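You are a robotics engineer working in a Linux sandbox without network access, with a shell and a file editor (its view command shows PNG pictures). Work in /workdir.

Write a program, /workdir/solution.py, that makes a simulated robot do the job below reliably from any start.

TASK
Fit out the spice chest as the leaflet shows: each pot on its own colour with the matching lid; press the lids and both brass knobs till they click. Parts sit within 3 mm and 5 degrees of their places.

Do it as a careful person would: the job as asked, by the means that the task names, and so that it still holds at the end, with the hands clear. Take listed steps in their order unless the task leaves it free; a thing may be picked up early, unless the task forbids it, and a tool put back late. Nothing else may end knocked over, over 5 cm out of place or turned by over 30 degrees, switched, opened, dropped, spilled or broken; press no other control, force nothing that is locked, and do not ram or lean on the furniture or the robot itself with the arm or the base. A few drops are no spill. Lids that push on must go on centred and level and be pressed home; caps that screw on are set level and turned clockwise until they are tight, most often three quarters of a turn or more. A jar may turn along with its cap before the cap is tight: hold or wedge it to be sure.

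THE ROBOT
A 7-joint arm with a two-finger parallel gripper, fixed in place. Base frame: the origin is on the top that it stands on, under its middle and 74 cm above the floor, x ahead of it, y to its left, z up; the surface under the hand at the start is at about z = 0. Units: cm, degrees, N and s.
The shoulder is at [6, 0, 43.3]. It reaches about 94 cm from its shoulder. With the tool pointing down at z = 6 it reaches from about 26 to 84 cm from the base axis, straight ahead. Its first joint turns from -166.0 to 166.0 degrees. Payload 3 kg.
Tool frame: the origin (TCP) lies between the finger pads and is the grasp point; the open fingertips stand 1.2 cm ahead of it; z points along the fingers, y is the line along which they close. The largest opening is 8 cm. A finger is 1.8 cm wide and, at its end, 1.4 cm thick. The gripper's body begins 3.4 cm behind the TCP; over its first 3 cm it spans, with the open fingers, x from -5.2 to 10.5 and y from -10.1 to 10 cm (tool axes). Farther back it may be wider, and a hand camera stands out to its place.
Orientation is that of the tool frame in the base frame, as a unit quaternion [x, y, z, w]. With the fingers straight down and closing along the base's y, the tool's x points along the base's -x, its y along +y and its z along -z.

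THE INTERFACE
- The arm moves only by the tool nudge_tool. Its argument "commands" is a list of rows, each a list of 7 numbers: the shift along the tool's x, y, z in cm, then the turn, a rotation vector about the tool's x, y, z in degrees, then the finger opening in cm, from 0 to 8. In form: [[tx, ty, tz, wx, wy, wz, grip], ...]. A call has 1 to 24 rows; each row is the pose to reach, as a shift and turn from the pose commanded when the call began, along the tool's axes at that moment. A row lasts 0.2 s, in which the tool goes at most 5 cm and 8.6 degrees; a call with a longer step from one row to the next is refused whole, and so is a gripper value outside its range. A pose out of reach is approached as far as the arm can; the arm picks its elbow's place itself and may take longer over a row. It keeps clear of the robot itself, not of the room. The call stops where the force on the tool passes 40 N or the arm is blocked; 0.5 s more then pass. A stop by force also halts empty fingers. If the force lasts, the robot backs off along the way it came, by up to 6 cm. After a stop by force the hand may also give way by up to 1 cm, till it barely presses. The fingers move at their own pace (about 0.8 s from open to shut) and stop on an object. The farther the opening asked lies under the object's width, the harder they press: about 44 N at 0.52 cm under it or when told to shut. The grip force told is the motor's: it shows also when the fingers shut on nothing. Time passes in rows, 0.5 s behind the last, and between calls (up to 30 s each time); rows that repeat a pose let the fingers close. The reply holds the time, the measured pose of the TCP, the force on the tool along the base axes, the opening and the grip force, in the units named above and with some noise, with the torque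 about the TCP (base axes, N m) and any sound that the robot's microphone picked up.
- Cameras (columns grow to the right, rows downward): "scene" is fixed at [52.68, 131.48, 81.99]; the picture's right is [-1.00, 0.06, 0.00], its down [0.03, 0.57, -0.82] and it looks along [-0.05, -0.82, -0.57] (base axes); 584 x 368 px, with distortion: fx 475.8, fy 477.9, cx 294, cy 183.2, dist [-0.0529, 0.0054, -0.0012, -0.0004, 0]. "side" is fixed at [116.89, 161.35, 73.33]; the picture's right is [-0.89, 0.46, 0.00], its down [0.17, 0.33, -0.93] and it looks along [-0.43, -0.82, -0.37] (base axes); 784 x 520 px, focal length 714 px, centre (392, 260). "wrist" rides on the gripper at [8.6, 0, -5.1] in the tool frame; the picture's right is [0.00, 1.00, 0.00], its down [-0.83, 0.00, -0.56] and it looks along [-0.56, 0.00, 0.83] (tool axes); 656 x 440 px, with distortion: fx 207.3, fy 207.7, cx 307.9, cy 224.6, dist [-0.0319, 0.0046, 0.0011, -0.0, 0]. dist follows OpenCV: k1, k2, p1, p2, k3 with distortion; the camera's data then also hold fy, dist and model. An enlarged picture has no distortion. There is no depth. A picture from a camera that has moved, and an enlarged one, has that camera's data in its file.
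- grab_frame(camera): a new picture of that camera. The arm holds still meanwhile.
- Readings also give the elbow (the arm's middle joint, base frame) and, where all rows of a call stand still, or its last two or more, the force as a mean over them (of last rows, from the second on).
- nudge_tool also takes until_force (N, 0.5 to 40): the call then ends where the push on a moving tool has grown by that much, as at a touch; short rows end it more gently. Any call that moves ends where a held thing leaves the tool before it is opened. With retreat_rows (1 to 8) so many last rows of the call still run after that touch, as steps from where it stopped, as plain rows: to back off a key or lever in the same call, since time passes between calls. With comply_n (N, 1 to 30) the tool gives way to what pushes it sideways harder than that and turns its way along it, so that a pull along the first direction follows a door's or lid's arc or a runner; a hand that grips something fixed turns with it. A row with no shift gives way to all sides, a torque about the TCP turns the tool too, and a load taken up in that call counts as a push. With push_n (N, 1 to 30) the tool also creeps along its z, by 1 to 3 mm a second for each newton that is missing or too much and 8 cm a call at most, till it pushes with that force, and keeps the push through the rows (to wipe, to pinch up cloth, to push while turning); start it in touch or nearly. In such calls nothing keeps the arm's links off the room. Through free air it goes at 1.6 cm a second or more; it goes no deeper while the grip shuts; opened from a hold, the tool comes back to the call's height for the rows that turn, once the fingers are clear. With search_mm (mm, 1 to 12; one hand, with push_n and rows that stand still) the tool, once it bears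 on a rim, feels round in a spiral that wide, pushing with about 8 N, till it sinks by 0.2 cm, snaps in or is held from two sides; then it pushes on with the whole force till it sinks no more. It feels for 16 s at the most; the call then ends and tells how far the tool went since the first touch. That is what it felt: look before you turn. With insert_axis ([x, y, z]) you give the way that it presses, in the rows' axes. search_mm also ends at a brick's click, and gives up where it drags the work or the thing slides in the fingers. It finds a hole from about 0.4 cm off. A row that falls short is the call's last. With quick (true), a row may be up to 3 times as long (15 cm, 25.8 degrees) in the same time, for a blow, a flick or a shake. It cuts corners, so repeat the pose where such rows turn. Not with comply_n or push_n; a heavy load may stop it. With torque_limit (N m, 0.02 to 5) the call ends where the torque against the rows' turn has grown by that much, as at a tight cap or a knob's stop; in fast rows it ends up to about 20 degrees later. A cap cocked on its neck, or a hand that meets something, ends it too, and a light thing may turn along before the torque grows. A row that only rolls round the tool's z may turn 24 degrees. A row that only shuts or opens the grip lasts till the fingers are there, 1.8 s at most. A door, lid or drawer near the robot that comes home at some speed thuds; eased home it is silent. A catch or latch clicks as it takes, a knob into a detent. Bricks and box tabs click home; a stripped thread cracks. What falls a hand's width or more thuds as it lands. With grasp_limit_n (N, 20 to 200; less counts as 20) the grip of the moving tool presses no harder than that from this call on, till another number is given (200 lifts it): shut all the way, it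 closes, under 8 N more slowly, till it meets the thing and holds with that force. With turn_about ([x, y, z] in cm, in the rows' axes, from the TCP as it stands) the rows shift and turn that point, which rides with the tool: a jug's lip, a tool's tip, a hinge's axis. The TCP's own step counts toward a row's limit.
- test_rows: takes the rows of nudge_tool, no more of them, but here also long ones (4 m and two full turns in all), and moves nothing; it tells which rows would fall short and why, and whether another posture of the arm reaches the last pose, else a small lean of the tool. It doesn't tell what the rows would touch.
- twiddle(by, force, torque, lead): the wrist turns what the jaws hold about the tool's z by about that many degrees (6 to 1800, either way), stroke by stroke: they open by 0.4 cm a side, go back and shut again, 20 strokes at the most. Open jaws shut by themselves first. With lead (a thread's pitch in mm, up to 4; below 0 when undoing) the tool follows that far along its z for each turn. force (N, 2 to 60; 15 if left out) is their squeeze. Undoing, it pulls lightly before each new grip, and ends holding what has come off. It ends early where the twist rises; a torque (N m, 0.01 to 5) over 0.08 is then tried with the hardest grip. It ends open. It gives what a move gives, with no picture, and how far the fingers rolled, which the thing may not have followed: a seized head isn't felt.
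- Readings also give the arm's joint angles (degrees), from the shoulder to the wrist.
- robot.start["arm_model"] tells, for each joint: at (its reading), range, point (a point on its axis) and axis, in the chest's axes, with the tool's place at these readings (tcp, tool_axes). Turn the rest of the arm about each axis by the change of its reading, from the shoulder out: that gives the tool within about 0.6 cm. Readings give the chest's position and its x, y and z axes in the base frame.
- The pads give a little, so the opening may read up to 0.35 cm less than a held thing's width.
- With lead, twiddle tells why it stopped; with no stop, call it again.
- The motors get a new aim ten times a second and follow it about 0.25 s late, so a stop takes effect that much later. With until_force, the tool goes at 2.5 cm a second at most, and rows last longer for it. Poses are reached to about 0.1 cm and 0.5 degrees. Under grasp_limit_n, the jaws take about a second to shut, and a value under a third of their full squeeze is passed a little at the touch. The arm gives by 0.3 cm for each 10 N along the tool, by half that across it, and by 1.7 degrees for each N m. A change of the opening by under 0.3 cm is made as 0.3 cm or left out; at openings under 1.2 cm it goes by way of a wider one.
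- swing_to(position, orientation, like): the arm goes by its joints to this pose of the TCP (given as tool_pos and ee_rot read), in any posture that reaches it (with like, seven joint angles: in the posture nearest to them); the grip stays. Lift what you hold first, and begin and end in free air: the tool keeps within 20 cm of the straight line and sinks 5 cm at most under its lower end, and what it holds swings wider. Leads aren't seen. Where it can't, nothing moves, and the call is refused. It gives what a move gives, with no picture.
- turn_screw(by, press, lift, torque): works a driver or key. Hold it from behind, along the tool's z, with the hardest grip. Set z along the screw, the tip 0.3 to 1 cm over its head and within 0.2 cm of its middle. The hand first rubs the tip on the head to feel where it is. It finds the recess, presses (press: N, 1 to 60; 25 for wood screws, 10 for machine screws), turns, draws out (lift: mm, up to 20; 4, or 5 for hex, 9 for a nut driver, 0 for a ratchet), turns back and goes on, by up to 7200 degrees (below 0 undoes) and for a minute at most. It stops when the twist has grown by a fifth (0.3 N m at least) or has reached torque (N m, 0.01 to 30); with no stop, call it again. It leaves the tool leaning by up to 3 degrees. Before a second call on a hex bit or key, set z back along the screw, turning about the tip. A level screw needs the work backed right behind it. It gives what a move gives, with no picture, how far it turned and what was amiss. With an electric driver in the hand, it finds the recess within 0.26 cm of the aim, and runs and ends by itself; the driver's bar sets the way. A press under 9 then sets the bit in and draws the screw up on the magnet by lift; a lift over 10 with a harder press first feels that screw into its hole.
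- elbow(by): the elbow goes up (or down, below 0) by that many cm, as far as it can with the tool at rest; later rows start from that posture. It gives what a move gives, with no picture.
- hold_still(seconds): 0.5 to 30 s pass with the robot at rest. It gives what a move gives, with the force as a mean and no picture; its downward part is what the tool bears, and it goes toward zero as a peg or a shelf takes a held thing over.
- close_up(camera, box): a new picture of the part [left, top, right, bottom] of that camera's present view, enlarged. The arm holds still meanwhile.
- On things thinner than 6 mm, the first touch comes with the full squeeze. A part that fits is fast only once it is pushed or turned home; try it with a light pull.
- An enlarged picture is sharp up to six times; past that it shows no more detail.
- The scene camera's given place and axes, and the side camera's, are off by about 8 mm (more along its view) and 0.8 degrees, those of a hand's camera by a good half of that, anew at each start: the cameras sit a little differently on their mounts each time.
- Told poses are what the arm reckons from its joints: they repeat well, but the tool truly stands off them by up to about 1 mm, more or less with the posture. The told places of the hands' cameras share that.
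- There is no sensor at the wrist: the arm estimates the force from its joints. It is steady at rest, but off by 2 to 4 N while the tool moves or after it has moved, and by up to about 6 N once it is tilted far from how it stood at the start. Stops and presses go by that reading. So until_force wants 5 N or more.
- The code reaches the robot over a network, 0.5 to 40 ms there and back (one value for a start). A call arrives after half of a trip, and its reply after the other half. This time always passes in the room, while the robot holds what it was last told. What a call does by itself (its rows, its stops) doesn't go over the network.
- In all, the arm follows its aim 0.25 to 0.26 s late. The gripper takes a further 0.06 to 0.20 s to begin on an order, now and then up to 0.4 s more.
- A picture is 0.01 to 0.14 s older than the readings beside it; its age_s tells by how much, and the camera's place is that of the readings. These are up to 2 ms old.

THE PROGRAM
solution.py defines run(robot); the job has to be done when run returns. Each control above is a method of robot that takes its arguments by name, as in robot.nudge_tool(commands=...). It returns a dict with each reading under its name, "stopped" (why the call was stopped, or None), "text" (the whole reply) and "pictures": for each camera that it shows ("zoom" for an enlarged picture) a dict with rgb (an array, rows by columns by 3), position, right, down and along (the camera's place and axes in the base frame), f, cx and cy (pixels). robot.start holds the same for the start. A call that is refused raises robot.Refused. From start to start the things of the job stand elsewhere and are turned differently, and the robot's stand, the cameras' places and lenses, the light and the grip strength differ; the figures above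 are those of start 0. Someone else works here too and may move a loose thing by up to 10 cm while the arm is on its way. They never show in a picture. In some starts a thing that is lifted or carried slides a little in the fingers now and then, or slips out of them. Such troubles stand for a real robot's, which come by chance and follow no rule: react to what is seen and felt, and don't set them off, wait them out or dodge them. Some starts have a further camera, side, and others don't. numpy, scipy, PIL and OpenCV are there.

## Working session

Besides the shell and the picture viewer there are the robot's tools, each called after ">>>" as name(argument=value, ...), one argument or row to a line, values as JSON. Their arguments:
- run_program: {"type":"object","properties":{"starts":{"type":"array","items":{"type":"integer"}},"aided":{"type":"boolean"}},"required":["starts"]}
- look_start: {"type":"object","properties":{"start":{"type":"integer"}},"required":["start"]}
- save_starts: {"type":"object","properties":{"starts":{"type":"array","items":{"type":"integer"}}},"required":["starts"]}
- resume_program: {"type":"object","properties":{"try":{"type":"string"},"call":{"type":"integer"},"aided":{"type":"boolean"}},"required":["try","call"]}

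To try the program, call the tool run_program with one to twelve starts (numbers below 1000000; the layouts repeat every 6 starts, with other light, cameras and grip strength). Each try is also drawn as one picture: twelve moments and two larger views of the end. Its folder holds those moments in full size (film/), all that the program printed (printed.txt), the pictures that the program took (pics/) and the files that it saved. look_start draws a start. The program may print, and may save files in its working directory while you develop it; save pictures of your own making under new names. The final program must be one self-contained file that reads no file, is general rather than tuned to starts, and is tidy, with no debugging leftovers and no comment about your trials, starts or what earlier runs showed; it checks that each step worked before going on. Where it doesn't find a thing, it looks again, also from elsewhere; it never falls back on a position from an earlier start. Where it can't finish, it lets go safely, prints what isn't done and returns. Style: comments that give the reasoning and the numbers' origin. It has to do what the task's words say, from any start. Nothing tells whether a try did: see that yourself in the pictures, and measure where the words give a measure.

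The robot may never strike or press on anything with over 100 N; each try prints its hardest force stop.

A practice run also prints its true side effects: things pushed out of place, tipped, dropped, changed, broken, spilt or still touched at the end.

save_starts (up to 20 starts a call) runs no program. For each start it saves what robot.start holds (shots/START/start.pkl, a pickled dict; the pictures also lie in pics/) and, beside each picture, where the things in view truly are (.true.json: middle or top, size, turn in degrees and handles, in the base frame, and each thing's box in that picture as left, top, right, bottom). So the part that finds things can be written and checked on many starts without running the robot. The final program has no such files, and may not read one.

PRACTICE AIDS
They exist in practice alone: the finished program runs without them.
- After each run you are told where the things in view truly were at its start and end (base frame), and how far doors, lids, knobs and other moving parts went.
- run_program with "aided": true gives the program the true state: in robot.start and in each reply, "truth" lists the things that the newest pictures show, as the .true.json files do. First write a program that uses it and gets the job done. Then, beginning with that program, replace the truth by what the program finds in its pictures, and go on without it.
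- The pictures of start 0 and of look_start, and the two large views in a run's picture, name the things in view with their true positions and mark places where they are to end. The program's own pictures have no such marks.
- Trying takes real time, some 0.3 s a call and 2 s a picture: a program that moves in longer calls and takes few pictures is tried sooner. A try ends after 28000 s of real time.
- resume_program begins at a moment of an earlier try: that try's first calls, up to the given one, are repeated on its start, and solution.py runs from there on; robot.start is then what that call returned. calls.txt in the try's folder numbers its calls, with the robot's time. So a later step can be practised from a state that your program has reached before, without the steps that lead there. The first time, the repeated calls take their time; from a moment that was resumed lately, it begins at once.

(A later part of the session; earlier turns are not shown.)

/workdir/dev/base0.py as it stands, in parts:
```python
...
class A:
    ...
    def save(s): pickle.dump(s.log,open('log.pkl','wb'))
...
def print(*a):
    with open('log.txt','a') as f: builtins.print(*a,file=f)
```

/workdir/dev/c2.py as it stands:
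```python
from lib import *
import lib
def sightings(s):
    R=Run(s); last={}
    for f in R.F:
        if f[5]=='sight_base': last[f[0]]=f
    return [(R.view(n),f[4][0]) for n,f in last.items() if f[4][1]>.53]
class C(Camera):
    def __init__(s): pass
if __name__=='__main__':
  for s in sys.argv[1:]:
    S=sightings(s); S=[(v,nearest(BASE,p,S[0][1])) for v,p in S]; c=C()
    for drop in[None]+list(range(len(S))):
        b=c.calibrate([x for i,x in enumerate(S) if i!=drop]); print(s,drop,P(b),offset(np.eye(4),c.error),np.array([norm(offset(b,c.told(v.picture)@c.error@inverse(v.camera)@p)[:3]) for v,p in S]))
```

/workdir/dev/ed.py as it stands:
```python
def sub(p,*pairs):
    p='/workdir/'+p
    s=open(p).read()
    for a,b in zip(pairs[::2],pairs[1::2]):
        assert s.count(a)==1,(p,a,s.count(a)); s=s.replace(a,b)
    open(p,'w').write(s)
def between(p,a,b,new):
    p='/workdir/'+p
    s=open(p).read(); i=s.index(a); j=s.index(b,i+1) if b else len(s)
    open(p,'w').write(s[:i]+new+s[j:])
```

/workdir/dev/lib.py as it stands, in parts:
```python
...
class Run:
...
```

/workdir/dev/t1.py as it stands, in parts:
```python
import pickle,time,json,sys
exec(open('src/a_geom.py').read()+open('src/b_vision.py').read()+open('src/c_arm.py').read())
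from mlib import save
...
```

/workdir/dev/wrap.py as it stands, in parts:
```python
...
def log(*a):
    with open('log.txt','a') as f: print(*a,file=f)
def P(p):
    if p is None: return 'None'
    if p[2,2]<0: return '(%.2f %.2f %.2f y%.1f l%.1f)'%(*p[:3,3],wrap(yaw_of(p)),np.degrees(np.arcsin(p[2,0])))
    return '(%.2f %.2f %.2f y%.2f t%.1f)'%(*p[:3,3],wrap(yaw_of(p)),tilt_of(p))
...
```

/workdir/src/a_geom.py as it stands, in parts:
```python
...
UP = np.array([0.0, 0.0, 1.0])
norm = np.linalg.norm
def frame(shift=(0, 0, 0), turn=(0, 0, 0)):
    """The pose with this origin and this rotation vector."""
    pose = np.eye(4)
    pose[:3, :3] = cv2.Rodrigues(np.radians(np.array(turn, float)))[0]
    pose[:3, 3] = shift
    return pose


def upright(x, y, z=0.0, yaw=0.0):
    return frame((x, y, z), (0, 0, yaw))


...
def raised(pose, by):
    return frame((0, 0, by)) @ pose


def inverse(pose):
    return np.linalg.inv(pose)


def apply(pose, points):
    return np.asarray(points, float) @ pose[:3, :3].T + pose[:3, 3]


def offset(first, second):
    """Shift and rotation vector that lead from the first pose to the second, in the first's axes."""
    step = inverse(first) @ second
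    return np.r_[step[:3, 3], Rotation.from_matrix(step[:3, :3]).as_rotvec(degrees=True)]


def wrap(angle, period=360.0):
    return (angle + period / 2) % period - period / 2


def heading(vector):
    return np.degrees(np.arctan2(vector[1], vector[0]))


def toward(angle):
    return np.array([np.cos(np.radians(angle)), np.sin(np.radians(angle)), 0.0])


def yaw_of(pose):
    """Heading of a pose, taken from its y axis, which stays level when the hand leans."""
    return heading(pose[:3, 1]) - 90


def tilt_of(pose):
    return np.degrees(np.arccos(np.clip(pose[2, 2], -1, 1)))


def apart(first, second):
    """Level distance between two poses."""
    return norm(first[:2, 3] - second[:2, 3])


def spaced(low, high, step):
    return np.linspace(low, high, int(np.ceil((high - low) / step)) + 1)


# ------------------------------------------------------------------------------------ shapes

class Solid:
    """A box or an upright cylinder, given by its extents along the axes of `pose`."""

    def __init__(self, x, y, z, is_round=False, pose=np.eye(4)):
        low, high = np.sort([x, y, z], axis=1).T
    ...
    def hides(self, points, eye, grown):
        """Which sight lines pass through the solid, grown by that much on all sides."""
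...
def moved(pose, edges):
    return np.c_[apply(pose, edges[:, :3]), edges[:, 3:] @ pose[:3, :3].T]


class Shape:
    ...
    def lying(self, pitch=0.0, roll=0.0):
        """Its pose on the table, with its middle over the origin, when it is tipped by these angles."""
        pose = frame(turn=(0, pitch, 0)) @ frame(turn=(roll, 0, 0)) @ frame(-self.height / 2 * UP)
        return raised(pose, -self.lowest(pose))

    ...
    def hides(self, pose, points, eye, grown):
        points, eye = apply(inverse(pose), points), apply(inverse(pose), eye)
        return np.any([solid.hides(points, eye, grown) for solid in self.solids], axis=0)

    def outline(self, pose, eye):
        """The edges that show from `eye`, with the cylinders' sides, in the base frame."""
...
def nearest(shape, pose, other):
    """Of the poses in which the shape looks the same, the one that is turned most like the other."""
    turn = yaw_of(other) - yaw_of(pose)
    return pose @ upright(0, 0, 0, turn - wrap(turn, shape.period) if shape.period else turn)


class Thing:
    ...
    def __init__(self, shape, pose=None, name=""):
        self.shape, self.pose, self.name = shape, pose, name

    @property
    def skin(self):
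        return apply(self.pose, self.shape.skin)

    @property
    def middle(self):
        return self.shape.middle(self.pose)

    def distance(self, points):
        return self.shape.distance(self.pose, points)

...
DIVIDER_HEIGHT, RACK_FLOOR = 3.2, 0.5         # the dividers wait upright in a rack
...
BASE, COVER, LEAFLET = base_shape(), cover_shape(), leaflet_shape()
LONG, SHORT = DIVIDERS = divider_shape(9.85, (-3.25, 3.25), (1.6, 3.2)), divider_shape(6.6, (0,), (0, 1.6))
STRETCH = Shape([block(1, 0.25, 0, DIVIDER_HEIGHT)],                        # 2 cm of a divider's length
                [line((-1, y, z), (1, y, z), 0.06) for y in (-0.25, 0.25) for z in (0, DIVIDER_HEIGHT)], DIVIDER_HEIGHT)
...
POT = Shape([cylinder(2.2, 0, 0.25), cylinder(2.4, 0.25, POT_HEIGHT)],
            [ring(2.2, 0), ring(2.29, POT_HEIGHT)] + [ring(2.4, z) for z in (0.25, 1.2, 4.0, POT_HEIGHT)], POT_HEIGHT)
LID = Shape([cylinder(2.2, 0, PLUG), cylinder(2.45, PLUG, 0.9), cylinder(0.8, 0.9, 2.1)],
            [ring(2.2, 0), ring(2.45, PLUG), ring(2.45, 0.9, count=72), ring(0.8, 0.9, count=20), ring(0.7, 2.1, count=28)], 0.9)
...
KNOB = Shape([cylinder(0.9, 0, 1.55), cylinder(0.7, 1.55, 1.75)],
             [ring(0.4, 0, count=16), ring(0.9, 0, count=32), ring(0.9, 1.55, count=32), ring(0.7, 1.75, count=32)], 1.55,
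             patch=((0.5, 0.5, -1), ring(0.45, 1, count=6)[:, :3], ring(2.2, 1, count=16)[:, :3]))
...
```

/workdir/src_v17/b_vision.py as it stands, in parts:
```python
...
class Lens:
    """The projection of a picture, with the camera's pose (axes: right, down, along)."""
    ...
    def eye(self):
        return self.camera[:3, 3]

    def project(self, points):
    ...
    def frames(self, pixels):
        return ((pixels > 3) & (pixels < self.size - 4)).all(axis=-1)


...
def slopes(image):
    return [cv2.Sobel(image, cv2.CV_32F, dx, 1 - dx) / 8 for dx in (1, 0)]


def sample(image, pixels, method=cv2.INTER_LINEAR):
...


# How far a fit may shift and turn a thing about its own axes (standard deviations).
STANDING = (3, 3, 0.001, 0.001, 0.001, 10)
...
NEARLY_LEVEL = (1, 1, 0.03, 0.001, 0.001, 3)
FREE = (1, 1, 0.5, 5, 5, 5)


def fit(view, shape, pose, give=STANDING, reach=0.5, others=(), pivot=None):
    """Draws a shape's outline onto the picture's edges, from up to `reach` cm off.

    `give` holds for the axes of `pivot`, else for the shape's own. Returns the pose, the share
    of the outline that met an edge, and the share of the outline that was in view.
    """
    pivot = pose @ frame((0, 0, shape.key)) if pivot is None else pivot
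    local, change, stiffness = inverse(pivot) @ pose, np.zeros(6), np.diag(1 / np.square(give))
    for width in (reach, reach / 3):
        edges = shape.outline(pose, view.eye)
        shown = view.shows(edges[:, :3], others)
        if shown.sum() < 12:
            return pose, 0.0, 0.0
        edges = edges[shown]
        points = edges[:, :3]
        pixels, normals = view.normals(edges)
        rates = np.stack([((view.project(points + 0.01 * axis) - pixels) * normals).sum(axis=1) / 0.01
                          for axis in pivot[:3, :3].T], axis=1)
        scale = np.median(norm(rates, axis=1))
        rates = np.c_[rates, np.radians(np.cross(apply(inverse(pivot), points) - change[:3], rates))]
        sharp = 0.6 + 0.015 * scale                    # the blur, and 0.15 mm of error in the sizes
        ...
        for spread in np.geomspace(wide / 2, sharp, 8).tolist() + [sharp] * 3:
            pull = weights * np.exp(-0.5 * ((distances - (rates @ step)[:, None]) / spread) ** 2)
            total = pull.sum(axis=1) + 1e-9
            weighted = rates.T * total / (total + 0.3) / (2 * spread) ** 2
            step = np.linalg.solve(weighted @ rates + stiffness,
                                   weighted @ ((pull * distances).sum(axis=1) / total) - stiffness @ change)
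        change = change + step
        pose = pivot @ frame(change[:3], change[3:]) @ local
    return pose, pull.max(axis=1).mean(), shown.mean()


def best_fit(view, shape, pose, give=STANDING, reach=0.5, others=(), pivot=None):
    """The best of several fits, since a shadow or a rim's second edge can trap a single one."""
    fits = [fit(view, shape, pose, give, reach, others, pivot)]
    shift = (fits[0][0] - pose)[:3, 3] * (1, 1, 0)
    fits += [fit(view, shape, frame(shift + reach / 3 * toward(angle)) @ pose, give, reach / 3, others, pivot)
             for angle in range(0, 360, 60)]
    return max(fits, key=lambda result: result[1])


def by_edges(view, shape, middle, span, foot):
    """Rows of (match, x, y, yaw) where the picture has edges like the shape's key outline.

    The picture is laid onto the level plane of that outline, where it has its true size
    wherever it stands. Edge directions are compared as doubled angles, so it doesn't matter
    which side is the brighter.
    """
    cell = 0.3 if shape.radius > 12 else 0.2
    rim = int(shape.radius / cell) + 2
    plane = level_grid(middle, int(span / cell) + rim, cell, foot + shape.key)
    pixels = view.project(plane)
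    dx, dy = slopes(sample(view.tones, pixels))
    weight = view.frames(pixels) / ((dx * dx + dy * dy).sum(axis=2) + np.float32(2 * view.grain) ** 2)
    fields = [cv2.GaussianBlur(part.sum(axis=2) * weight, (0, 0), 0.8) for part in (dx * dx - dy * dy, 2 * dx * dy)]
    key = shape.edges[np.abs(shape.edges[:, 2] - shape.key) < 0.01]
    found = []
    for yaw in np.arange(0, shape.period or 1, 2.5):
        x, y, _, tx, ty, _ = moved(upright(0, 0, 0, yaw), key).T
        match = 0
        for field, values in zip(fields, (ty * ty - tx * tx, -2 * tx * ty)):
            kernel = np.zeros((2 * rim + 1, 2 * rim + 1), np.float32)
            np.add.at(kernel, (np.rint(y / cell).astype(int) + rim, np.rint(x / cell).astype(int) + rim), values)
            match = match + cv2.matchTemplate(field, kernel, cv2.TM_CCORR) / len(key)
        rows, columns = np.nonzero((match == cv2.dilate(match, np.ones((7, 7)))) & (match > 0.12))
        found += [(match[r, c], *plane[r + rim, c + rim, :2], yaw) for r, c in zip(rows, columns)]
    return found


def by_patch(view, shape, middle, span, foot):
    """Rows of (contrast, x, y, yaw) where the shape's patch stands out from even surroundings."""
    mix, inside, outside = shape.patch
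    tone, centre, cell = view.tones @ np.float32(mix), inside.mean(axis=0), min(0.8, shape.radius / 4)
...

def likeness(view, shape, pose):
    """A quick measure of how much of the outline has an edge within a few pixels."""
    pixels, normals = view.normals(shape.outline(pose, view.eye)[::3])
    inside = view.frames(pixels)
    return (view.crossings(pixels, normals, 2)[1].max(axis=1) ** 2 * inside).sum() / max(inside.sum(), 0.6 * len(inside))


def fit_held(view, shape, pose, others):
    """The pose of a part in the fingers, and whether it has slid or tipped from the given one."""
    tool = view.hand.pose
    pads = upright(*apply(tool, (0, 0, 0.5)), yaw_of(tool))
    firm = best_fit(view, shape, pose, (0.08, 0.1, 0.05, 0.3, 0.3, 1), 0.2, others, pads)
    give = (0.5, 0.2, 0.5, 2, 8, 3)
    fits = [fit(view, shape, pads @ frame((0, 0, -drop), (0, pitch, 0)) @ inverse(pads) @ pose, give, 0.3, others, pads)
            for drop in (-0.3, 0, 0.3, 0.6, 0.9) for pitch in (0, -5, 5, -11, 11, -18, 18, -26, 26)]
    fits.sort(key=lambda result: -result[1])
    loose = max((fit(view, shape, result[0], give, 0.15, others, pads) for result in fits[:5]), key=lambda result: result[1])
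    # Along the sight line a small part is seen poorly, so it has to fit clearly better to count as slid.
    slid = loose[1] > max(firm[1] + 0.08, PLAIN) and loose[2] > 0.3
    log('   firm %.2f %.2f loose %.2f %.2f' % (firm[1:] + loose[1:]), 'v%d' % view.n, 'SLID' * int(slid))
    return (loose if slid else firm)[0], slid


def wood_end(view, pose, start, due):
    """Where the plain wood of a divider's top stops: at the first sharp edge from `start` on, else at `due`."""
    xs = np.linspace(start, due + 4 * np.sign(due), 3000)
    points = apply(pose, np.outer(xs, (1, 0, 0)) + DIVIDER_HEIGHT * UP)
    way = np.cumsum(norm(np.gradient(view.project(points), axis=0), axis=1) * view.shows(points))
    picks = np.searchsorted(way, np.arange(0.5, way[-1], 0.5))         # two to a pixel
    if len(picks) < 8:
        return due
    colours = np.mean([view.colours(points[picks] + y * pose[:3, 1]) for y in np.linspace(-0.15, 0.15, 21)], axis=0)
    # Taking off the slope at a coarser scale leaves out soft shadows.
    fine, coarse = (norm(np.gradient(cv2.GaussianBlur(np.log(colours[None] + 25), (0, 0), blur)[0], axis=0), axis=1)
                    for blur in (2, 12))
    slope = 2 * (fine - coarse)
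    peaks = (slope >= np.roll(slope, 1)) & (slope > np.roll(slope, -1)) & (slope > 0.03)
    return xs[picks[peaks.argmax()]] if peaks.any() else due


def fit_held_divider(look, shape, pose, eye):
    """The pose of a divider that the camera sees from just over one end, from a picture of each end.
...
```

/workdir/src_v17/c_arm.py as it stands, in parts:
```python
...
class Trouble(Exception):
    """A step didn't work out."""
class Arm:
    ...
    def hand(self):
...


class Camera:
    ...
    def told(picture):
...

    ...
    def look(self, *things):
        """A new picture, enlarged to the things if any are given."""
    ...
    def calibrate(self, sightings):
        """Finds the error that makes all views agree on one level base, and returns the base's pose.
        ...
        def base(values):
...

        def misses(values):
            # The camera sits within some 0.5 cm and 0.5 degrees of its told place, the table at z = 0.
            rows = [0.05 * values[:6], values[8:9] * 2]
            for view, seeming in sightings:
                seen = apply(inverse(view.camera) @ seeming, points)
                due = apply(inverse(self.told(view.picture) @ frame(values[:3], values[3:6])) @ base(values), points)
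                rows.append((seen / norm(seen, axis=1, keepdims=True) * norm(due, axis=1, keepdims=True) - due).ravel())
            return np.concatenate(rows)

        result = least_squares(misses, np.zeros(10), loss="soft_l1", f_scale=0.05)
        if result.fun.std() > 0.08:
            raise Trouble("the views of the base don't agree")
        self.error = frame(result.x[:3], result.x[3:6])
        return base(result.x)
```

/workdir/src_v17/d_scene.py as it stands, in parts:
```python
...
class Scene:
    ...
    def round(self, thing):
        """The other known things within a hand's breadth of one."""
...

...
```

View /workdir/pics/a.png

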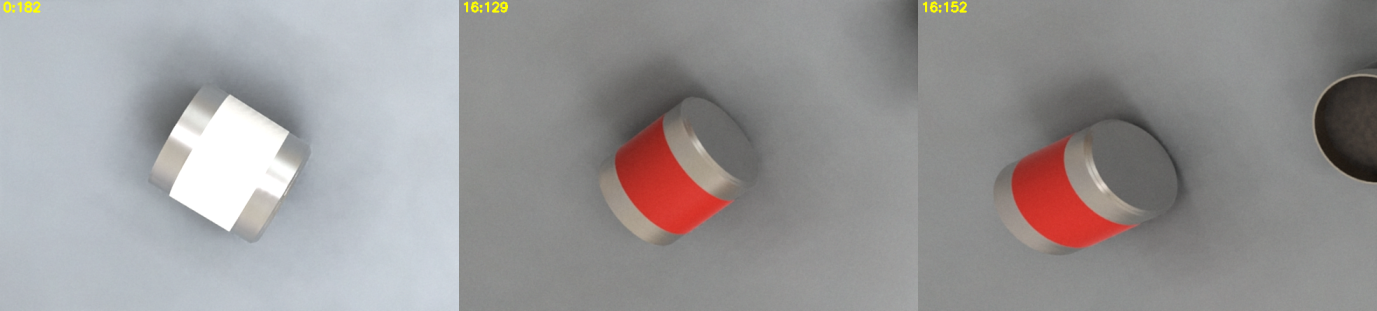

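```bash
cd /workdir; ./lg 10 | grep -A60 'NOTE bring out' | tail -42 | grep -v '^ *fit\|^ *\^' | ./sh 150 | head -40; echo; for s in 2 5 7 13; do ./lg $s | grep SEATED; done | sed 's/SEATED //; s/first \|second //; s/brown \|yellow \|red \|black \|green \|white //; s/ divider//' | tr -d '[]' | awk '{k=$1; n[k]++; d=sqrt($2^2+$3^2); if(d>D[k])D[k]=d; if($4>Z[k])Z[k]=$4; if($4<z[k])z[k]=$4; t=sqrt($5^2+$6^2); if(t>T[k])T[k]=t} END{for(k in n) print k,n[k],"xy",D[k],"z",z[k],Z[k],"tilt",T[k]}'
```

```text
 #569 swing 0 (35.59 27.06 5.13 y104.9 l54.0) F [2.6 0.0 -1.0] op 1.7 23.6 [ 57 45 0 121 -42 64 -12] 
 firm 0.90 0.87 loose 0.93 0.87 v262 
HOLD [-0. 0.05 -0. 0.01 -0.01 0.02] (35.59 26.81 2.95 y89.85 t0.2)
 #571 nudge 2 (35.59 27.11 2.96 y104.9 l53.9) F [2.9 -1.1 -0.6] op 1.7 23.9 
 #572 nudge 7 (35.61 27.02 2.46 y104.8 l53.9) F [3.5 0.1 -0.4] op 1.7 24.4 
 firm 0.93 0.86 loose 0.96 0.85 v263 
HOLD [-0.01 0.03 0. 0.02 0.01 0. ] (35.64 26.78 0.27 y89.83 t0.1)
MISS 0.040 [ 0.02 0.03 -0.27 -0.08 0.09 0.02]
 #574 nudge 7 u9 (35.60 27.05 2.28 y104.8 l53.9) F [2.6 0.2 -0.4] op 1.7 24.4 row 7: touchpos 
 firm 0.94 0.86 loose 0.93 0.86 v264 
HOLD [ 0.01 0.03 0.02 0.01 0.02 -0.01] (35.64 26.79 0.09 y89.83 t0.1)
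LEFT 0.10
 #576 nudge 1 (35.61 27.04 2.28 y104.8 l53.9) F [3.0 0.0 -0.8] op 3.2 0.1 
 #577 nudge 3 (34.08 32.52 6.42 y104.9 l53.9) F [1.7 -2.6 0.2] op 3.2 0.0 
PLAN first knob (35.60 26.80 0.00 y89.98 t0.0) [9.57] (35.59 26.81 2.00 y-45.0 l-3.0)
 #578 nudge 1 (34.10 32.48 6.40 y104.8 l53.9) F [1.7 -2.7 0.2] op 3.2 0.0 
 way 0
 #579 swing 0 (35.38 27.08 8.96 y-45.2 l-2.9) F [0.9 0.7 0.7] op 3.2 0.1 [ 46 27 -5 151 -17 2 104] 
 #582 test every row is in reach
 #583 nudge 15 u12 (35.71 26.79 2.01 y-45.0 l-3.0) F [2.2 -1.7 2.3] op 3.2 0.1 
 #585 nudge 1 (35.69 26.77 1.96 y-45.0 l-3.0) F [2.1 -1.6 2.1] op 1.73 23.8 
 firm 0.82 0.72 loose 0.88 0.72 v268 
HOLD [ 0.02 0.01 -0.07 0.01 0.03 -0. ] (35.69 26.79 0.04 y89.98 t0.1)
 #587 nudge 6 (35.43 27.00 9.35 y-45.0 l-3.0) F [1.2 0.6 0.1] op 1.73 24.2 
 firm 0.84 0.74 loose 0.90 0.72 v269 
HOLD [ 0.02 0.01 -0.09 0.02 -0.03 -0.01] (35.43 27.01 7.44 y89.98 t0.0)
TROUBLE first knob it is out of reach (35.43 27.00 9.35 y-45.0 l-3.0) 1.73
Traceback (most recent call last):
 File "solution.py" line 1346 in run
 try: _run(_R)
 ~~~~^^^^
 File "solution.py" line 1298 in run
 job.fit_in(thing anchor place)
 ~~~~~~~~~~^^^^^^^^^^^^^^^^^^^^^^
 File "solution.py" line 1266 in fit_in
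 self.put(anchor place)
 ~~~~~~~~^^^^^^^^^^^^^^^
 File "solution.py" line 1212 in put
 self.travel(over @ frame((0 0 -STAND_OFF)))
 ~~~~~~~~~~~^^^^^^^^^^^^^^^^^^^^^^^^^^^^^^^^^^

lid 24 xy 0.1253 z -0.03 0.07 tilt 0.440114
pot 24 xy 0.49163 z -0.09 0.14 tilt 4.88079
short 8 xy 0.202237 z  0.32 tilt 2.41008
long 4 xy 0.114018 z  0.16 tilt 1.5331
knob 8 xy 0.172047 z -0.03 0.31 tilt 3.41646
cover 4 xy 0.107703 z -0.05 0.01 tilt 0.25632
```

```bash
cd /workdir; ./lg 11 | grep SEATED | grep pot; ./lg 11 | grep -B12 'SEATED.*pot' | awk '/^SEATED/{split($0,a,"["); split(a[2],b," "); if (b[1]^2+b[2]^2>0.1) print buf $0; buf=""; next} {buf=buf $0 "\n"}' | cut -c1-220
```

```text
SEATED brown pot [ 0.01 -0.01  0.08  0.    0.01 -0.  ]
SEATED yellow pot [-0. -0.  0.  0.  0.  0.]
SEATED red pot [ 0.03 -0.59  0.04 -0.15 -0.08  0.  ]
SEATED black pot [-0.05 -0.02  0.04 -0.14 -0.1  -0.  ]
SEATED green pot [-0.05 -0.02  0.09 -0.12 -0.02 -0.  ]
SEATED white pot [ 0.02 -0.07  0.02 -0.11 -0.06 -0.  ]
--
  #297 nudge 11 {'until_force': 9.0} (56.13 -22.78 9.57 y-8.0 l-3.3) F [0.2, -0.9, -1.4] M [0.17, 0.06, 0.11] op 4.76 19.9 t 292.1   
   firm 0.81 0.96 loose 0.81 0.97 v156 
HOLD [ 0.03 -0.05 -0.05 -0.25  0.15 -0.  ] (56.13 -22.83 4.77 y-23.02 t0.2)
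LEDGE 3.2 -0.44
  #299 nudge 12 {'until_force': 9.0} (56.15 -22.80 7.36 y-8.0 l-3.3) F [1.1, 0.4, -1.6] M [0.04, 0.1, 0.16] op 4.76 20.5 t 295.5   
  #300 nudge 11 {'until_force': 9.0} (56.18 -22.80 6.84 y-8.0 l-3.3) F [-1.8, 1.6, 6.0] M [-0.03, 0.03, 0.13] op 4.76 20.2 t 298.2   
   firm 0.79 0.69 loose 0.81 0.69 v157 
HOLD [ 0.02 -0.06 -0.05 -0.16  0.26 -0.01] (56.17 -22.87 2.04 y-23.02 t0.1)
LEFT 0.03
  #302 nudge 1  (56.18 -22.80 6.84 y-8.0 l-3.3) F [0.3, 0.4, -0.1] M [-0.03, 0.05, 0.13] op 6.05 0.1 t 300.1   
  #303 nudge 3  (55.72 -22.75 13.67 y-8.0 l-3.3) F [0.2, 0.1, -1.2] M [0.08, 0.07, 0.09] op 6.05 0.1 t 301.2   
   fit v158 locate POT (56.23 -22.22 2.06 y171.74 t0.2) s0.89 v0.88 d [ 0.03 -0.59  0.04 -0.15 -0.08  0.  ]
SEATED red pot [ 0.03 -0.59  0.04 -0.15 -0.08  0.  ]
```

```bash
cd /workdir/dev && cat > e7.py <<'EOF'
from ed import *
sub('src/a_geom.py',
'''    return np.linspace(low, high, int(np.ceil((high - low) / step)) + 1)
''','''    return np.linspace(low, high, int(np.ceil((high - low) / step)) + 1)


def around(radius, step):
    """Level shifts in a honeycomb of that radius, the shortest first."""
    counts = range(-int(2 * radius / step), int(2 * radius / step) + 1)
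    shifts = [step * (i * toward(0) + j * toward(60)) for i in counts for j in counts]
    return sorted((shift for shift in shifts if norm(shift) < 1.001 * radius), key=norm)
''',
'''        self.shape, self.pose, self.name = shape, pose, name

    @property
    def skin(self):''','''        self.shape, self.pose, self.name = shape, pose, name
        self.riders = []                      # the things that move with it
        self.lost_at = None                   # where it was before it went missing
        self.fallen = False                   # whether it may lie any way up, or on something

    def shift_to(self, pose):
        for rider in self.riders:
            rider.pose = pose @ inverse(self.pose) @ rider.pose
        self.pose = pose

    @property
    def skin(self):''')
open('/workdir/src/a_geom.py','a').write('''
# The ways a part can come to lie on a level top, as pitch and roll. At 146 a lid rests on rim and knob.
LIES = {POT: [(0, 0), (90, 0), (180, 0)], KNOB: [(0, 0), (90, 0), (180, 0)], LID: [(0, 0), (146, 0), (180, 0)],
        LONG: [(0, 0), (0, 90), (0, -90), (90, 0), (-90, 0)], COVER: [(0, 0)]}
LIES[SHORT] = LIES[LONG]
''')
sub('src/b_vision.py',
'''# How far a fit may shift and turn a thing about its own axes (standard deviations).''',
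'''# How far a fit may shift and turn a thing along and about x, y and z (standard deviations).''',
'''FREE = (1, 1, 0.5, 5, 5, 5)
''','''FREE = (1, 1, 0.5, 5, 5, 5)
TUMBLED = (1, 1, 1.5, 20, 20, 20)

# Shares of an outline that meet edges: a true fit has 0.6 to 0.9, a chance one under 0.45.
FAINT, PLAIN, SURE = 0.45, 0.53, 0.72


class Fit(NamedTuple):
    pose: np.ndarray
    score: float        # the share of the outline in view that met an edge
    shown: float        # the share of the outline that was in view


def best(fits):
    return max(fits, key=lambda found: found.score, default=Fit(None, 0.0, 0.0))
''',
'''    `give` holds for the axes of `pivot`, else for the shape's own. Returns the pose, the share
    of the outline that met an edge, and the share of the outline that was in view.
    """
    pivot = pose @ frame((0, 0, shape.key)) if pivot is None else pivot''',
'''    `give` holds for the axes of `pivot`, else for level ones at the shape's key outline.
    """
    pivot = upright(*apply(pose, shape.key * UP), yaw_of(pose)) if pivot is None else pivot''',
'return pose, 0.0, 0.0','return Fit(pose, 0.0, 0.0)',
'return pose, pull.max(axis=1).mean(), shown.mean()','return Fit(pose, pull.max(axis=1).mean(), shown.mean())')
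between('src/b_vision.py','def best_fit','def likeness','''def best_fit(view, shape, pose, give=STANDING, reach=0.5, others=(), pivot=None):
    """The best of fits from all over the reach, since a shadow or a rim's second edge can trap a single one."""
    found, middle = fit(view, shape, pose, give, reach, others, pivot), 0
    for radius, step in ((reach, 0.3), (0.08, 0.08)):
        found = best([found] + [fit(view, shape, frame(middle + shift) @ pose, give, step, others, pivot)
                                for shift in around(radius, step)])
        middle = (found.pose - pose)[:3, 3] * (1, 1, 0)
    return found


def by_edges(view, outlines, middle, span):
    """Rows of (match, x, y, index): the shifts, up to `span`, at which one of the outlines meets edges.

    Picture and outlines are cast onto the level plane through `middle`. An outline in that plane
    holds wherever it is shifted, one with depth only nearby. Edge directions are compared as
    doubled angles, so it doesn't matter which side is the brighter.
    """
    def cast(points):
        return (view.eye - middle + (points - view.eye) * (view.eye[2] - middle[2]) / (view.eye[2] - points[:, 2:]))[:, :2]

    size = max(norm(cast(edges[:, :3]), axis=1).max() for edges in outlines)
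    cell = 0.3 if size > 12 else 0.2 if size > 2 else 0.1
    rim = int(size / cell) + 2
    plane = level_grid(middle, int(span / cell) + rim, cell)
    pixels = view.project(plane)
    dx, dy = slopes(sample(view.tones, pixels))
    weight = view.frames(pixels) / ((dx * dx + dy * dy).sum(axis=2) + np.float32(2 * view.grain) ** 2)
    fields = [cv2.GaussianBlur(part.sum(axis=2) * weight, (0, 0), 0.8) for part in (dx * dx - dy * dy, 2 * dx * dy)]
    found = []
    for index, edges in enumerate(outlines):
        points = cast(edges[:, :3])
        angles = 2 * np.radians(heading((cast(edges[:, :3] + 0.01 * edges[:, 3:]) - points).T) + 90)
        match = 0
        for field, values in zip(fields, (np.cos(angles), np.sin(angles))):
            kernel = np.zeros((2 * rim + 1, 2 * rim + 1), np.float32)
            np.add.at(kernel.T, tuple(np.rint(points.T / cell).astype(int) + rim), values)
            match = match + cv2.matchTemplate(field, kernel, cv2.TM_CCORR) / len(edges)
        rows, columns = np.nonzero((match == cv2.dilate(match, np.ones((7, 7)))) & (match > 0.12))
        found += [(match[r, c], *(plane[r + rim, c + rim] - middle)[:2], index) for r, c in zip(rows, columns)]
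    return sorted(found, reverse=True)


def by_patch(view, patch, poses, span, cell):
    """Rows of (contrast, x, y, index): the shifts of one of the poses at which a patch stands out from even surroundings."""
    mix, inside, outside = patch
    tone, centre = view.tones @ np.float32(mix), inside.mean(axis=0)
    places = level_grid(poses[0][:3, 3] + centre * UP, int(span / cell), cell)
    pixels = view.project(places)
    # Only places with the right tone are worth trying; OpenCV takes up to 32767 rows of them.
    places = places[view.frames(pixels) & (sample(tone, pixels) > np.quantile(tone, 0.3) + 0.15)]
    places = places[::len(places) // 32000 + 1]
    found = []
    for index, pose in enumerate(poses if len(places) else ()):
        shifts = places - apply(pose, centre)
        inner, outer = (sample(tone, view.project(shifts[:, None] + apply(pose, points))) for points in (inside, outside))
        contrast = inner.mean(axis=1) - inner.std(axis=1) - outer.mean(axis=1) - outer.std(axis=1)
        found += [(contrast[i], *shifts[i, :2], index) for i in np.flatnonzero(contrast > 0.15)]
    return sorted(found, reverse=True)


def level_grid(middle, count, cell):
    axis = np.arange(-count, count + 1) * cell
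    return middle + np.stack(np.broadcast_arrays(axis, axis[:, None], 0), -1)


def guesses(view, shape, middle, span, foot, count, others=()):
    """The likeliest upright poses of a shape within `span` of `middle`."""
    turned = [upright(*middle[:2], foot, yaw) for yaw in np.arange(0, shape.period or 1, 5 if shape.patch else 2.5)]
    centre = apply(turned[0], shape.key * UP)
    if shape.patch:
        found = by_patch(view, shape.patch, turned, span, min(0.8, shape.radius / 4))
    else:
        key = shape.edges[np.abs(shape.edges[:, 2] - shape.key) < 0.01]
        found = by_edges(view, [moved(pose, key) for pose in turned], centre, span)
    if found and others and not shape.period:
        # A round outline is some known thing's if the sight line through it ends on that thing.
        sights = centre + np.array(found)[:, 1:] * (1, 1, 0) - view.eye
        ends = view.eye - sights * view.eye[2] / sights[:, 2:]
        taken = np.any([other.shape.hides(other.pose, ends, view.eye, 0) for other in others], axis=0)
        found = [row for row, is_taken in zip(found, taken) if not is_taken]
    poses = [upright(x, y) @ turned[index] for _, x, y, index in found[:15 * count]]
    if not shape.patch:
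        # The rest of the outline tells the thing from others that share some of its lines.
        poses.sort(key=lambda pose: -likeness(view, shape, pose))
    kept = []
    for pose in poses:
        if all(apart(pose, other) > 1.2 or abs(wrap(yaw_of(pose) - yaw_of(other), shape.period or 1)) > 8
               for other in kept):
            kept.append(pose)
        if len(kept) == count:
            break
    return kept


def fallen_guesses(view, shape, spots, span):
    """Poses of a shape that lies any way up within `span` of one of the spots, the likeliest first."""
    step = 30 / np.hypot(shape.radius, shape.height / 2)                   # a turn that shifts its corners by 0.5 cm
    lies = [shape.lying(*angles) for angles in LIES[shape][:3] + [(45, 0)] * (shape in (POT, LID))]
    lies = [upright(0, 0, 0, yaw) @ lie for lie in lies
            for yaw in np.arange(0, shape.period or (1 if abs(lie[2, 2]) > 0.99 else 360), step)]
    found = []
    for spot in spots:
        outlines = [shape.outline(frame(spot) @ lie, view.eye) for lie in lies]
        found += [(match, frame(spot + (x, y, 0)) @ lies[index])
                  for match, x, y, index in by_edges(view, outlines, spot + shape.height / 2 * UP, span)[:40]]
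    return [pose for _, pose in sorted(found, key=lambda row: -row[0])]


def fit_fallen(view, shape, pose, others):
    """Fits a part that may lie any way up. Most parts look much alike when turned over, so that is tried too."""
    pivot = upright(*shape.middle(pose))
    starts = [pose, pose @ frame(shape.height * UP, (0, 180, 0))]
    fits = [best_fit(view, shape, start, TUMBLED, 0.6, others, pivot) for start in starts]
    return best(fit(view, shape, found.pose, TUMBLED, 0.2, others, pivot) for found in fits)


def at_rest(shape, pose, eye, floor):
    """Makes a fitted pose exact where it comes near a way of lying on the floor; a picture tells tilt and distance poorly."""
    if not shape.period and 8 < tilt_of(pose) < 172:
        pose = pose @ upright(0, 0, 0, heading(-pose[2]))                  # spun till its y axis is level
    middle = goal = shape.middle(pose)
    for lie in (shape.lying(*angles) for angles in LIES[shape]):
        top, height = pose[:3, :3] @ lie[2, :3], floor + shape.middle(lie)[2]
        if top[2] > np.cos(np.radians(min(8, 20 / shape.radius))):
            if abs(middle[2] - height) < 0.8:
                goal = eye + (middle - eye) * (eye[2] - height) / (eye[2] - middle[2])
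            return frame(goal, np.degrees(np.cross(top, UP))) @ frame(-middle) @ pose
    return pose


''')
between('src/b_vision.py','    fits.sort(key=lambda result: -result[1])','def wood_end','''    fits.sort(key=lambda found: -found.score)
    loose = best(fit(view, shape, found.pose, give, 0.15, others, pads) for found in fits[:5])
    # Along the sight line a small part is seen poorly, so it has to fit clearly better to count as slid.
    slid = loose.score > max(firm.score + 0.08, PLAIN) and loose.shown > 0.3
    log('   firm %.2f %.2f loose %.2f %.2f' % (firm[1:] + loose[1:]), 'v%d' % view.n, 'SLID' * int(slid))
    return (loose if slid else firm).pose, slid


''')
between('src/c_arm.py','        def misses(values):',None,'''        def misses(values):
            rows = []
            for view, seeming in sightings:
                seen = apply(inverse(view.camera) @ seeming, points)
                due = apply(inverse(self.told(view.picture) @ frame(values[:3], values[3:6])) @ base(values), points)
                rows.append(seen / norm(seen, axis=1, keepdims=True) * norm(due, axis=1, keepdims=True) - due)
            return np.ravel(rows)

        def weighed(values):
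            # A view is good to 0.4 mm, the camera's told pose to some 5 mm and half a degree, the table's height to 1 mm.
            return np.r_[misses(values) / 0.04 / len(points) ** 0.5,
                         values[:6] / (0.4, 0.4, 0.7, 0.45, 0.45, 0.45), values[8] / 0.1]

        values = least_squares(weighed, np.zeros(10)).x
        if misses(values).std() > 0.08:
            raise Trouble("the views of the base don't agree")
        self.error = frame(values[:3], values[3:6])
        return base(values)
''')
EOF
python3 e7.py; cat > c4.py <<'EOF'
from c2 import *
for s in sys.argv[1:]:
    S=sightings(s); S=[(v,nearest(BASE,p,S[0][1])) for v,p in S]; c=C()
    for n in (1,2,3,6):
        b=c.calibrate(S[:n]); print(s,n,P(b),offset(np.eye(4),c.error))
    print('  old',[l[:50] for l in open(Run(s).d+'/log.txt') if l.startswith(('CAL','THING base'))])
EOF
python3 c4.py 3 15 7 11; for s in 15 7 11; do grep -h -A12 '"name": ".*base' ../shots/$s/pics/*wrist.true.json 2>/dev/null | tr -d ' \n' | cut -c1-200; echo; done
```

```text
3 1 (47.72 20.17 -0.02 y41.74 t0.0) [ 0.    0.05 -0.73 -0.09 -0.01 -0.  ]
3 2 (47.95 20.41 -0.04 y41.65 t0.0) [ 0.04  0.37 -0.71 -0.09  0.08  0.09]
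3 3 (48.02 20.81 -0.03 y41.64 t0.0) [ 0.35  0.53 -0.6  -0.22  0.08  0.13]
3 6 (48.02 20.81 -0.03 y41.64 t0.0) [ 0.35  0.53 -0.6  -0.22  0.08  0.13]
  old []
15 1 (47.68 20.79 -0.01 y40.88 t0.0) [-0.    0.03 -0.36 -0.01 -0.   -0.  ]
15 2 (47.94 20.67 -0.03 y40.65 t0.0) [ 0.    0.25 -0.36  0.07 -0.34  0.09]
15 3 (48.10 20.77 -0.03 y40.64 t0.0) [ 0.    0.39 -0.27  0.   -0.31  0.14]
15 6 (48.16 20.80 -0.03 y40.43 t0.0) [-0.09  0.46 -0.25  0.01 -0.15  0.45]
  old ["CAL [-0.05  0.47 -0.25  0.03 -0.26  0.74] {'brown'", 'THING base (48.17 20.79 -0.03 y40.12 t0.0)\n']
7 1 (40.64 -20.17 -0.00 y1.49 t0.0) [-0.    0.01 -0.09 -0.02 -0.05 -0.01]
7 2 (40.51 -20.26 0.01 y1.53 t0.0) [ 0.02 -0.1  -0.08 -0.09 -0.28 -0.09]
7 3 (40.32 -20.49 0.01 y1.49 t0.0) [-0.26 -0.15 -0.1  -0.12 -0.34 -0.05]
7 6 (40.33 -20.44 -0.03 y1.22 t0.0) [-0.19 -0.23 -0.08 -0.18 -0.43  0.17]
  old ["CAL [-0.15 -0.26 -0.06 -0.21 -0.53  0.28] {'brown'", 'THING base (40.33 -20.44 -0.06 y1.09 t0.0)\n']
11 1 (50.75 -18.90 0.01 y172.30 t0.0) [ 0.   -0.02  0.25  0.01 -0.07 -0.02]
11 2 (50.28 -19.11 0.01 y172.02 t0.0) [ 0.   -0.3   0.25  0.1  -0.62  0.12]
11 3 (50.17 -18.73 0.02 y172.04 t0.0) [ 0.28 -0.48  0.16  0.18 -0.56  0.15]
11 6 (50.21 -18.71 0.01 y171.93 t0.0) [ 0.34 -0.51  0.19  0.11 -0.59  0.18]
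  old ["CAL [ 0.39 -0.53  0.2   0.07 -0.7   0.33] {'white'", 'THING base (50.21 -18.71 -0.00 y171.77 t0.0)\n']
{"time_s":0.0,"things":[{"name":"teakchestbase","centre":[48.2,20.8,3.0],"size":[27.6,14.7,6.0],"yaw":-139.0,"tilt":0,"foot_top_z":[0.0,6.0],"box":[395,17,557,226]},{"name":"longdivider","centre":[41.

{"time_s":0.0,"things":[{"name":"teakchestbase","centre":[40.4,-20.5,3.0],"size":[27.6,14.7,6.0],"yaw":-179.0,"tilt":0,"foot_top_z":[0.0,6.0],"box":[378,210,494,314]},{"name":"longdivider","centre":[2

{"time_s":0.0,"things":[{"name":"teakchestbase","centre":[50.2,-18.6,3.0],"size":[27.6,14.7,6.0],"yaw":172.0,"tilt":0,"foot_top_z":[0.0,6.0],"box":[259,119,378,292]},{"name":"longdivider","centre":[21
```

```bash
cd /workdir; grep -A2 '^STRETCH' src_v17/a_geom.py; cat dev/d1.py; for s in 0 2 5 7 10 11 12 13 15 16 17; do echo -n "$s: "; ./lg $s | grep '^   near' | awk '{if($2>A)A=$2; if($2<a)a=$2; if($4>B)B=$4; if($4<b)b=$4; n++} END{print n, "near",a,A,"far",b,B}'; done
```

```text
STRETCH = Shape([block(1, 0.25, DIVIDER_HEIGHT - 0.1, DIVIDER_HEIGHT)],        # of a divider's top
                [line((-1, y, DIVIDER_HEIGHT), (1, y, DIVIDER_HEIGHT), 0.06) for y in (-0.25, 0.25)], DIVIDER_HEIGHT)
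RACK = Shape([block(3.6, 2.0, 0, 1.8)])       # the part of it that holds one divider
from lib import *
import lib
OLD=Shape([block(1, 0.25, 3.1,3.2)],[line((-1, y, 3.2), (1, y, 3.2), 0.06) for y in (-0.25, 0.25)], 3.2)
for s in '0 2 5 7 10 11 12 13 15 16 17'.split():
    R=Run(s); seen=set(); a=[];b=[];sc=[]
    for f in R.F:
        if f[5]=='errors' and f[0] not in seen and len(seen)<(14 if s not in('15','12') else 5):
            seen.add(f[0]); v=R.view(f[0]); p=f[2]; e=apply(inverse(p),v.eye)[1]
            for sh,o in((OLD,a),(STRETCH,b)):
                r=max((fit(v,sh,p@upright(0,y),(0.001,0.2,1,.001,.001,.001),.15) for y in(0,-.15,.15,-.3,.3)),key=lambda r:r[1]); o.append(offset(p,r[0])[2]); 
            sc.append(r[1]); e=apply(inverse(r[0]),v.eye)[1]
    print(s,'eye %.2f old %.2f..%.2f  new %.2f..%.2f  score %.2f'%(abs(e),min(a),max(a),min(b),max(b),min(sc)))
0: 25 near -0.23 0.07 far -0.31 0.07
2: 22 near -0.09 0.13 far -0.07 0.01
5: 26 near -1.07 1.14 far -0.07 0.03
7: 25 near -0.40 0.45 far -0.10 0.04
10: 28 near -0.11 0.32 far -0.06 0.06
11: 34 near -0.28 0.39 far -0.10 0.06
12: 31 near -1.42 0.28 far -0.11 0.15
13: 31 near -0.46 0.54 far -0.09 0.04
15: 68 near -1.05 0.98 far -0.31 0.31
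16: 28 near -0.17 0.11 far -0.13 0.02
17: 85 near -0.71 0.55 far -0.16 0.26
```

```bash
cd /workdir/dev; cat > d2.py <<'EOF'
from lib import *
ims=[]
for s,ks in (('5',(0,1,2,3,9,12,20,22)),('17',(0,1,3,9,12,16,17,19))):
    R=Run(s); seen=[]
    for f in R.F:
        if f[5]=='errors' and f[0] not in [g[0] for g in seen]: seen.append(f)
    for k in ks:
        f=seen[k]; v=R.view(f[0]); im=np.clip(v.rgb*1.3,0,255).astype(np.uint8)[:,178:478].copy()
        cv2.putText(im,'%s:%d %.2f'%(s,f[0],offset(f[2],f[4][0])[2]),(4,20),0,.7,(255,255,0),2); ims.append(cv2.resize(im,None,fx=.62,fy=.62,interpolation=cv2.INTER_AREA))
save('a',ims,8)
EOF
python3 d2.py
```

```text
(no output)
```

View /workdir/pics/a.png

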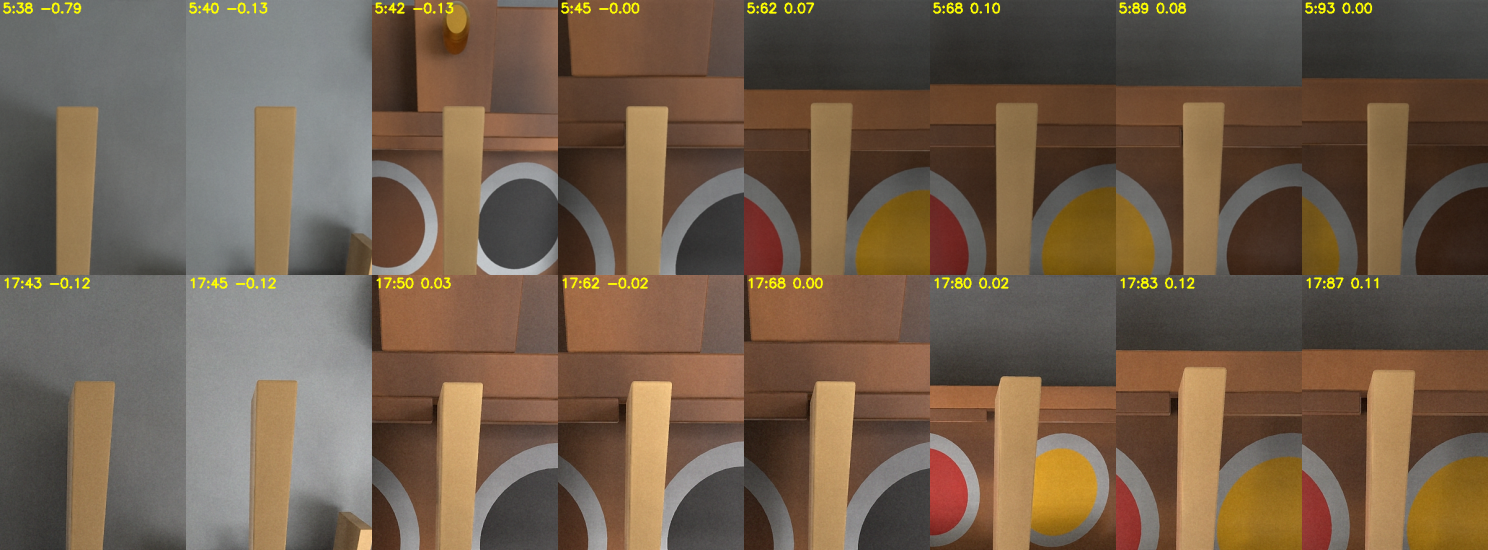

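```bash
cd /workdir/dev && cat > e8.py <<'EOF'
from ed import *
between('src/b_vision.py','def fit_held_divider',None,'''def fit_held_divider(look, shape, pose, eye):
    """The pose of a divider in the fingers, and whether it has slid or tipped from the given one.

    The camera is just over its near end and sees only its top; each end gets a picture of its own.
    The top's width roughly tells the near end's height. The sight line to the far end (or notch)
    is flat: if that seems farther off than it can be, it stands higher.
    """
    sign = np.sign(apply(inverse(pose), eye)[0])
    near, far = sign * np.array([9.85, -3.0] if shape is LONG else [6.6, -6.6])
    top = upright(0, 0, DIVIDER_HEIGHT)
    near_view, far_view = (look(apply(pose @ top, [(x - 1, 0, 0), (x + 1, 0, 0)])) for x in (near - 0.5 * sign, far))
    near_part, far_part = upright(near - sign, 0), upright(far + sign, 0)

    seen = best(fit(near_view, STRETCH, pose @ near_part @ upright(0, y), (0.001, 0.2, 1, 0.001, 0.001, 0.001), 0.15)
                for y in (0, -0.15, 0.15, -0.3, 0.3))
    _, aside, higher = offset(pose @ near_part, seen.pose)[:3]
    _, eye_y, eye_z = apply(inverse(pose @ top), eye)
    pose = pose @ upright(0, eye_y + (aside - eye_y) * eye_z / (eye_z - higher))
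    pose = pose @ upright(wood_end(near_view, pose, near - 1.5 * sign, near) - near, 0)
    end = pose @ upright(near, 0)
    pose = best(fit(far_view, STRETCH, end @ upright(0, 0, 0, yaw) @ upright(-near, 0) @ far_part, (0.001,) * 5 + (1,), 0.2,
                    pivot=end) for yaw in (0, -0.7, 0.7, -1.4, 1.4)).pose @ inverse(far_part)

    (eye_x, _, eye_z), (pads_x, _, pads_z) = apply(inverse(pose @ top), [eye, apply(far_view.hand.pose, (-1.5, 0, -0.2))])
    seeming = wood_end(far_view, pose, eye_x + (pads_x - eye_x) * eye_z / (eye_z - pads_z), far)
    rise = eye_z * (seeming - far) / (seeming - eye_x)
    log('   near %.2f far %.2f score %.2f' % (higher, rise, seen.score), 'v%d' % near_view.n)
    # The near end's height is unsure by 5 mm, the far end's by 1 mm.
    return raised(pose, np.clip(rise, -0.5, 0.5)), abs(higher) > 0.9 or abs(rise) > 0.15
''')
between('src/c_arm.py','    def look(self','            low, high = pixels','''    def look(self, points=None):
        """A new picture, enlarged to the points if any are given."""
        lens = Lens(self.whole, self.arm.pose @ self.mount @ self.error)
        box = None
        if points is not None:
            pixels = lens.project(points)
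''')
EOF
python3 e8.py; cat > d3.py <<'EOF'
from lib import *
import lib,re
lib.log=lambda *a:out.append([float(x) for x in a[0].split()[1::2]])
for s in '0 2 5 7 10 11 12 13 15 16 17'.split():
    R=Run(s); L=[]; last=None; res=[]
    near=sorted({f[0] for f in R.F if f[5]=='errors'})
    for f in R.F:
        if f[5]=='locate' and f[1] in('LONG','SHORT') and f[0]+1 in near:
            sh=getattr(lib,f[1]); n=f[0]+1; p0=[g for g in R.F if g[0]==n][0][2]; v=R.view(n)
            sg=np.sign((p0[:3,3]-v.hand.pose[:3,3])@p0[:3,0]); hold=inverse(v.hand.pose)@p0@upright(-sg*(round(sh.radius,2)-1),0); out=[]; first=True; D=[]
            while (n in near or n+1 in near) and len(out)<9:
                n+=n not in near; vs=[R.view(n),R.view(n+1)]; it=iter(vs); tool=vs[0].hand.pose
                p,slid=fit_held_divider(lambda _:next(it),sh,tool@hold,vs[0].eye); D.append(offset(tool@hold,p))
                if first: hold=inverse(tool)@p; first=False
                n+=2
            o=np.array(out); D=np.array(D); res.append('h%.1f r0 %.2f r%.2f s%.2f y%.2f w%.1f'%(abs(o[:,0]).max(),o[0,1],abs(o[1:,1]).max(),o[:,2].min(),abs(D[1:,1]).max(),abs(D[1:,5]).max()))
    print(s,' | '.join(res))
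EOF
python3 d3.py
```

```text
0 h0.2 r0 -0.02 r0.29 s0.87 y0.03 w0.0 | h0.2 r0 -0.02 r0.09 s0.85 y0.05 w0.1 | h0.2 r0 -0.02 r0.07 s0.86 y0.04 w0.1
2 h0.1 r0 -0.01 r0.05 s0.90 y0.05 w0.1 | h0.2 r0 -0.03 r0.04 s0.88 y0.13 w0.1 | h0.1 r0 -0.01 r0.06 s0.90 y0.13 w0.2
5 h0.1 r0 0.00 r0.07 s0.85 y0.04 w0.1 | h0.1 r0 -0.00 r0.04 s0.84 y0.06 w0.1 | h0.2 r0 -0.03 r0.03 s0.91 y0.05 w0.2
7 h0.1 r0 0.01 r0.04 s0.89 y0.05 w0.1 | h0.4 r0 -0.08 r0.15 s0.93 y0.09 w0.1 | h0.1 r0 -0.07 r0.03 s0.90 y0.03 w0.1
10 h0.2 r0 -0.06 r0.06 s0.87 y0.09 w0.2 | h0.1 r0 0.05 r0.04 s0.87 y0.09 w0.1 | h0.1 r0 0.00 r0.04 s0.87 y0.05 w0.1
11 h0.3 r0 0.01 r0.03 s0.79 y0.03 w0.2 | h0.1 r0 0.06 r0.04 s0.81 y0.05 w0.1 | h0.1 r0 0.06 r0.04 s0.85 y0.05 w0.2
12 h0.1 r0 -0.04 r0.07 s0.85 y0.04 w0.1 | h1.2 r0 0.02 r1.68 s0.58 y0.17 w1.6 | h0.1 r0 0.00 r0.04 s0.92 y0.11 w0.2
13 h0.2 r0 0.02 r0.09 s0.80 y0.07 w0.1 | h0.1 r0 -0.00 r0.02 s0.84 y0.03 w0.1 | h0.3 r0 -0.02 r0.08 s0.73 y0.15 w0.4
15 h0.8 r0 -0.06 r0.31 s0.84 y0.02 w0.4
16 h0.1 r0 -0.13 r0.02 s0.86 y0.04 w0.2 | h0.1 r0 -0.09 r0.04 s0.87 y0.12 w0.2 | h0.1 r0 -0.10 r0.04 s0.86 y0.08 w0.1
17 h0.1 r0 -0.06 r0.04 s0.86 y0.04 w0.2 | h0.1 r0 -0.02 r0.02 s0.81 y0.04 w0.1 | h0.3 r0 -0.04 r0.06 s0.80 y0.06 w0.1
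```

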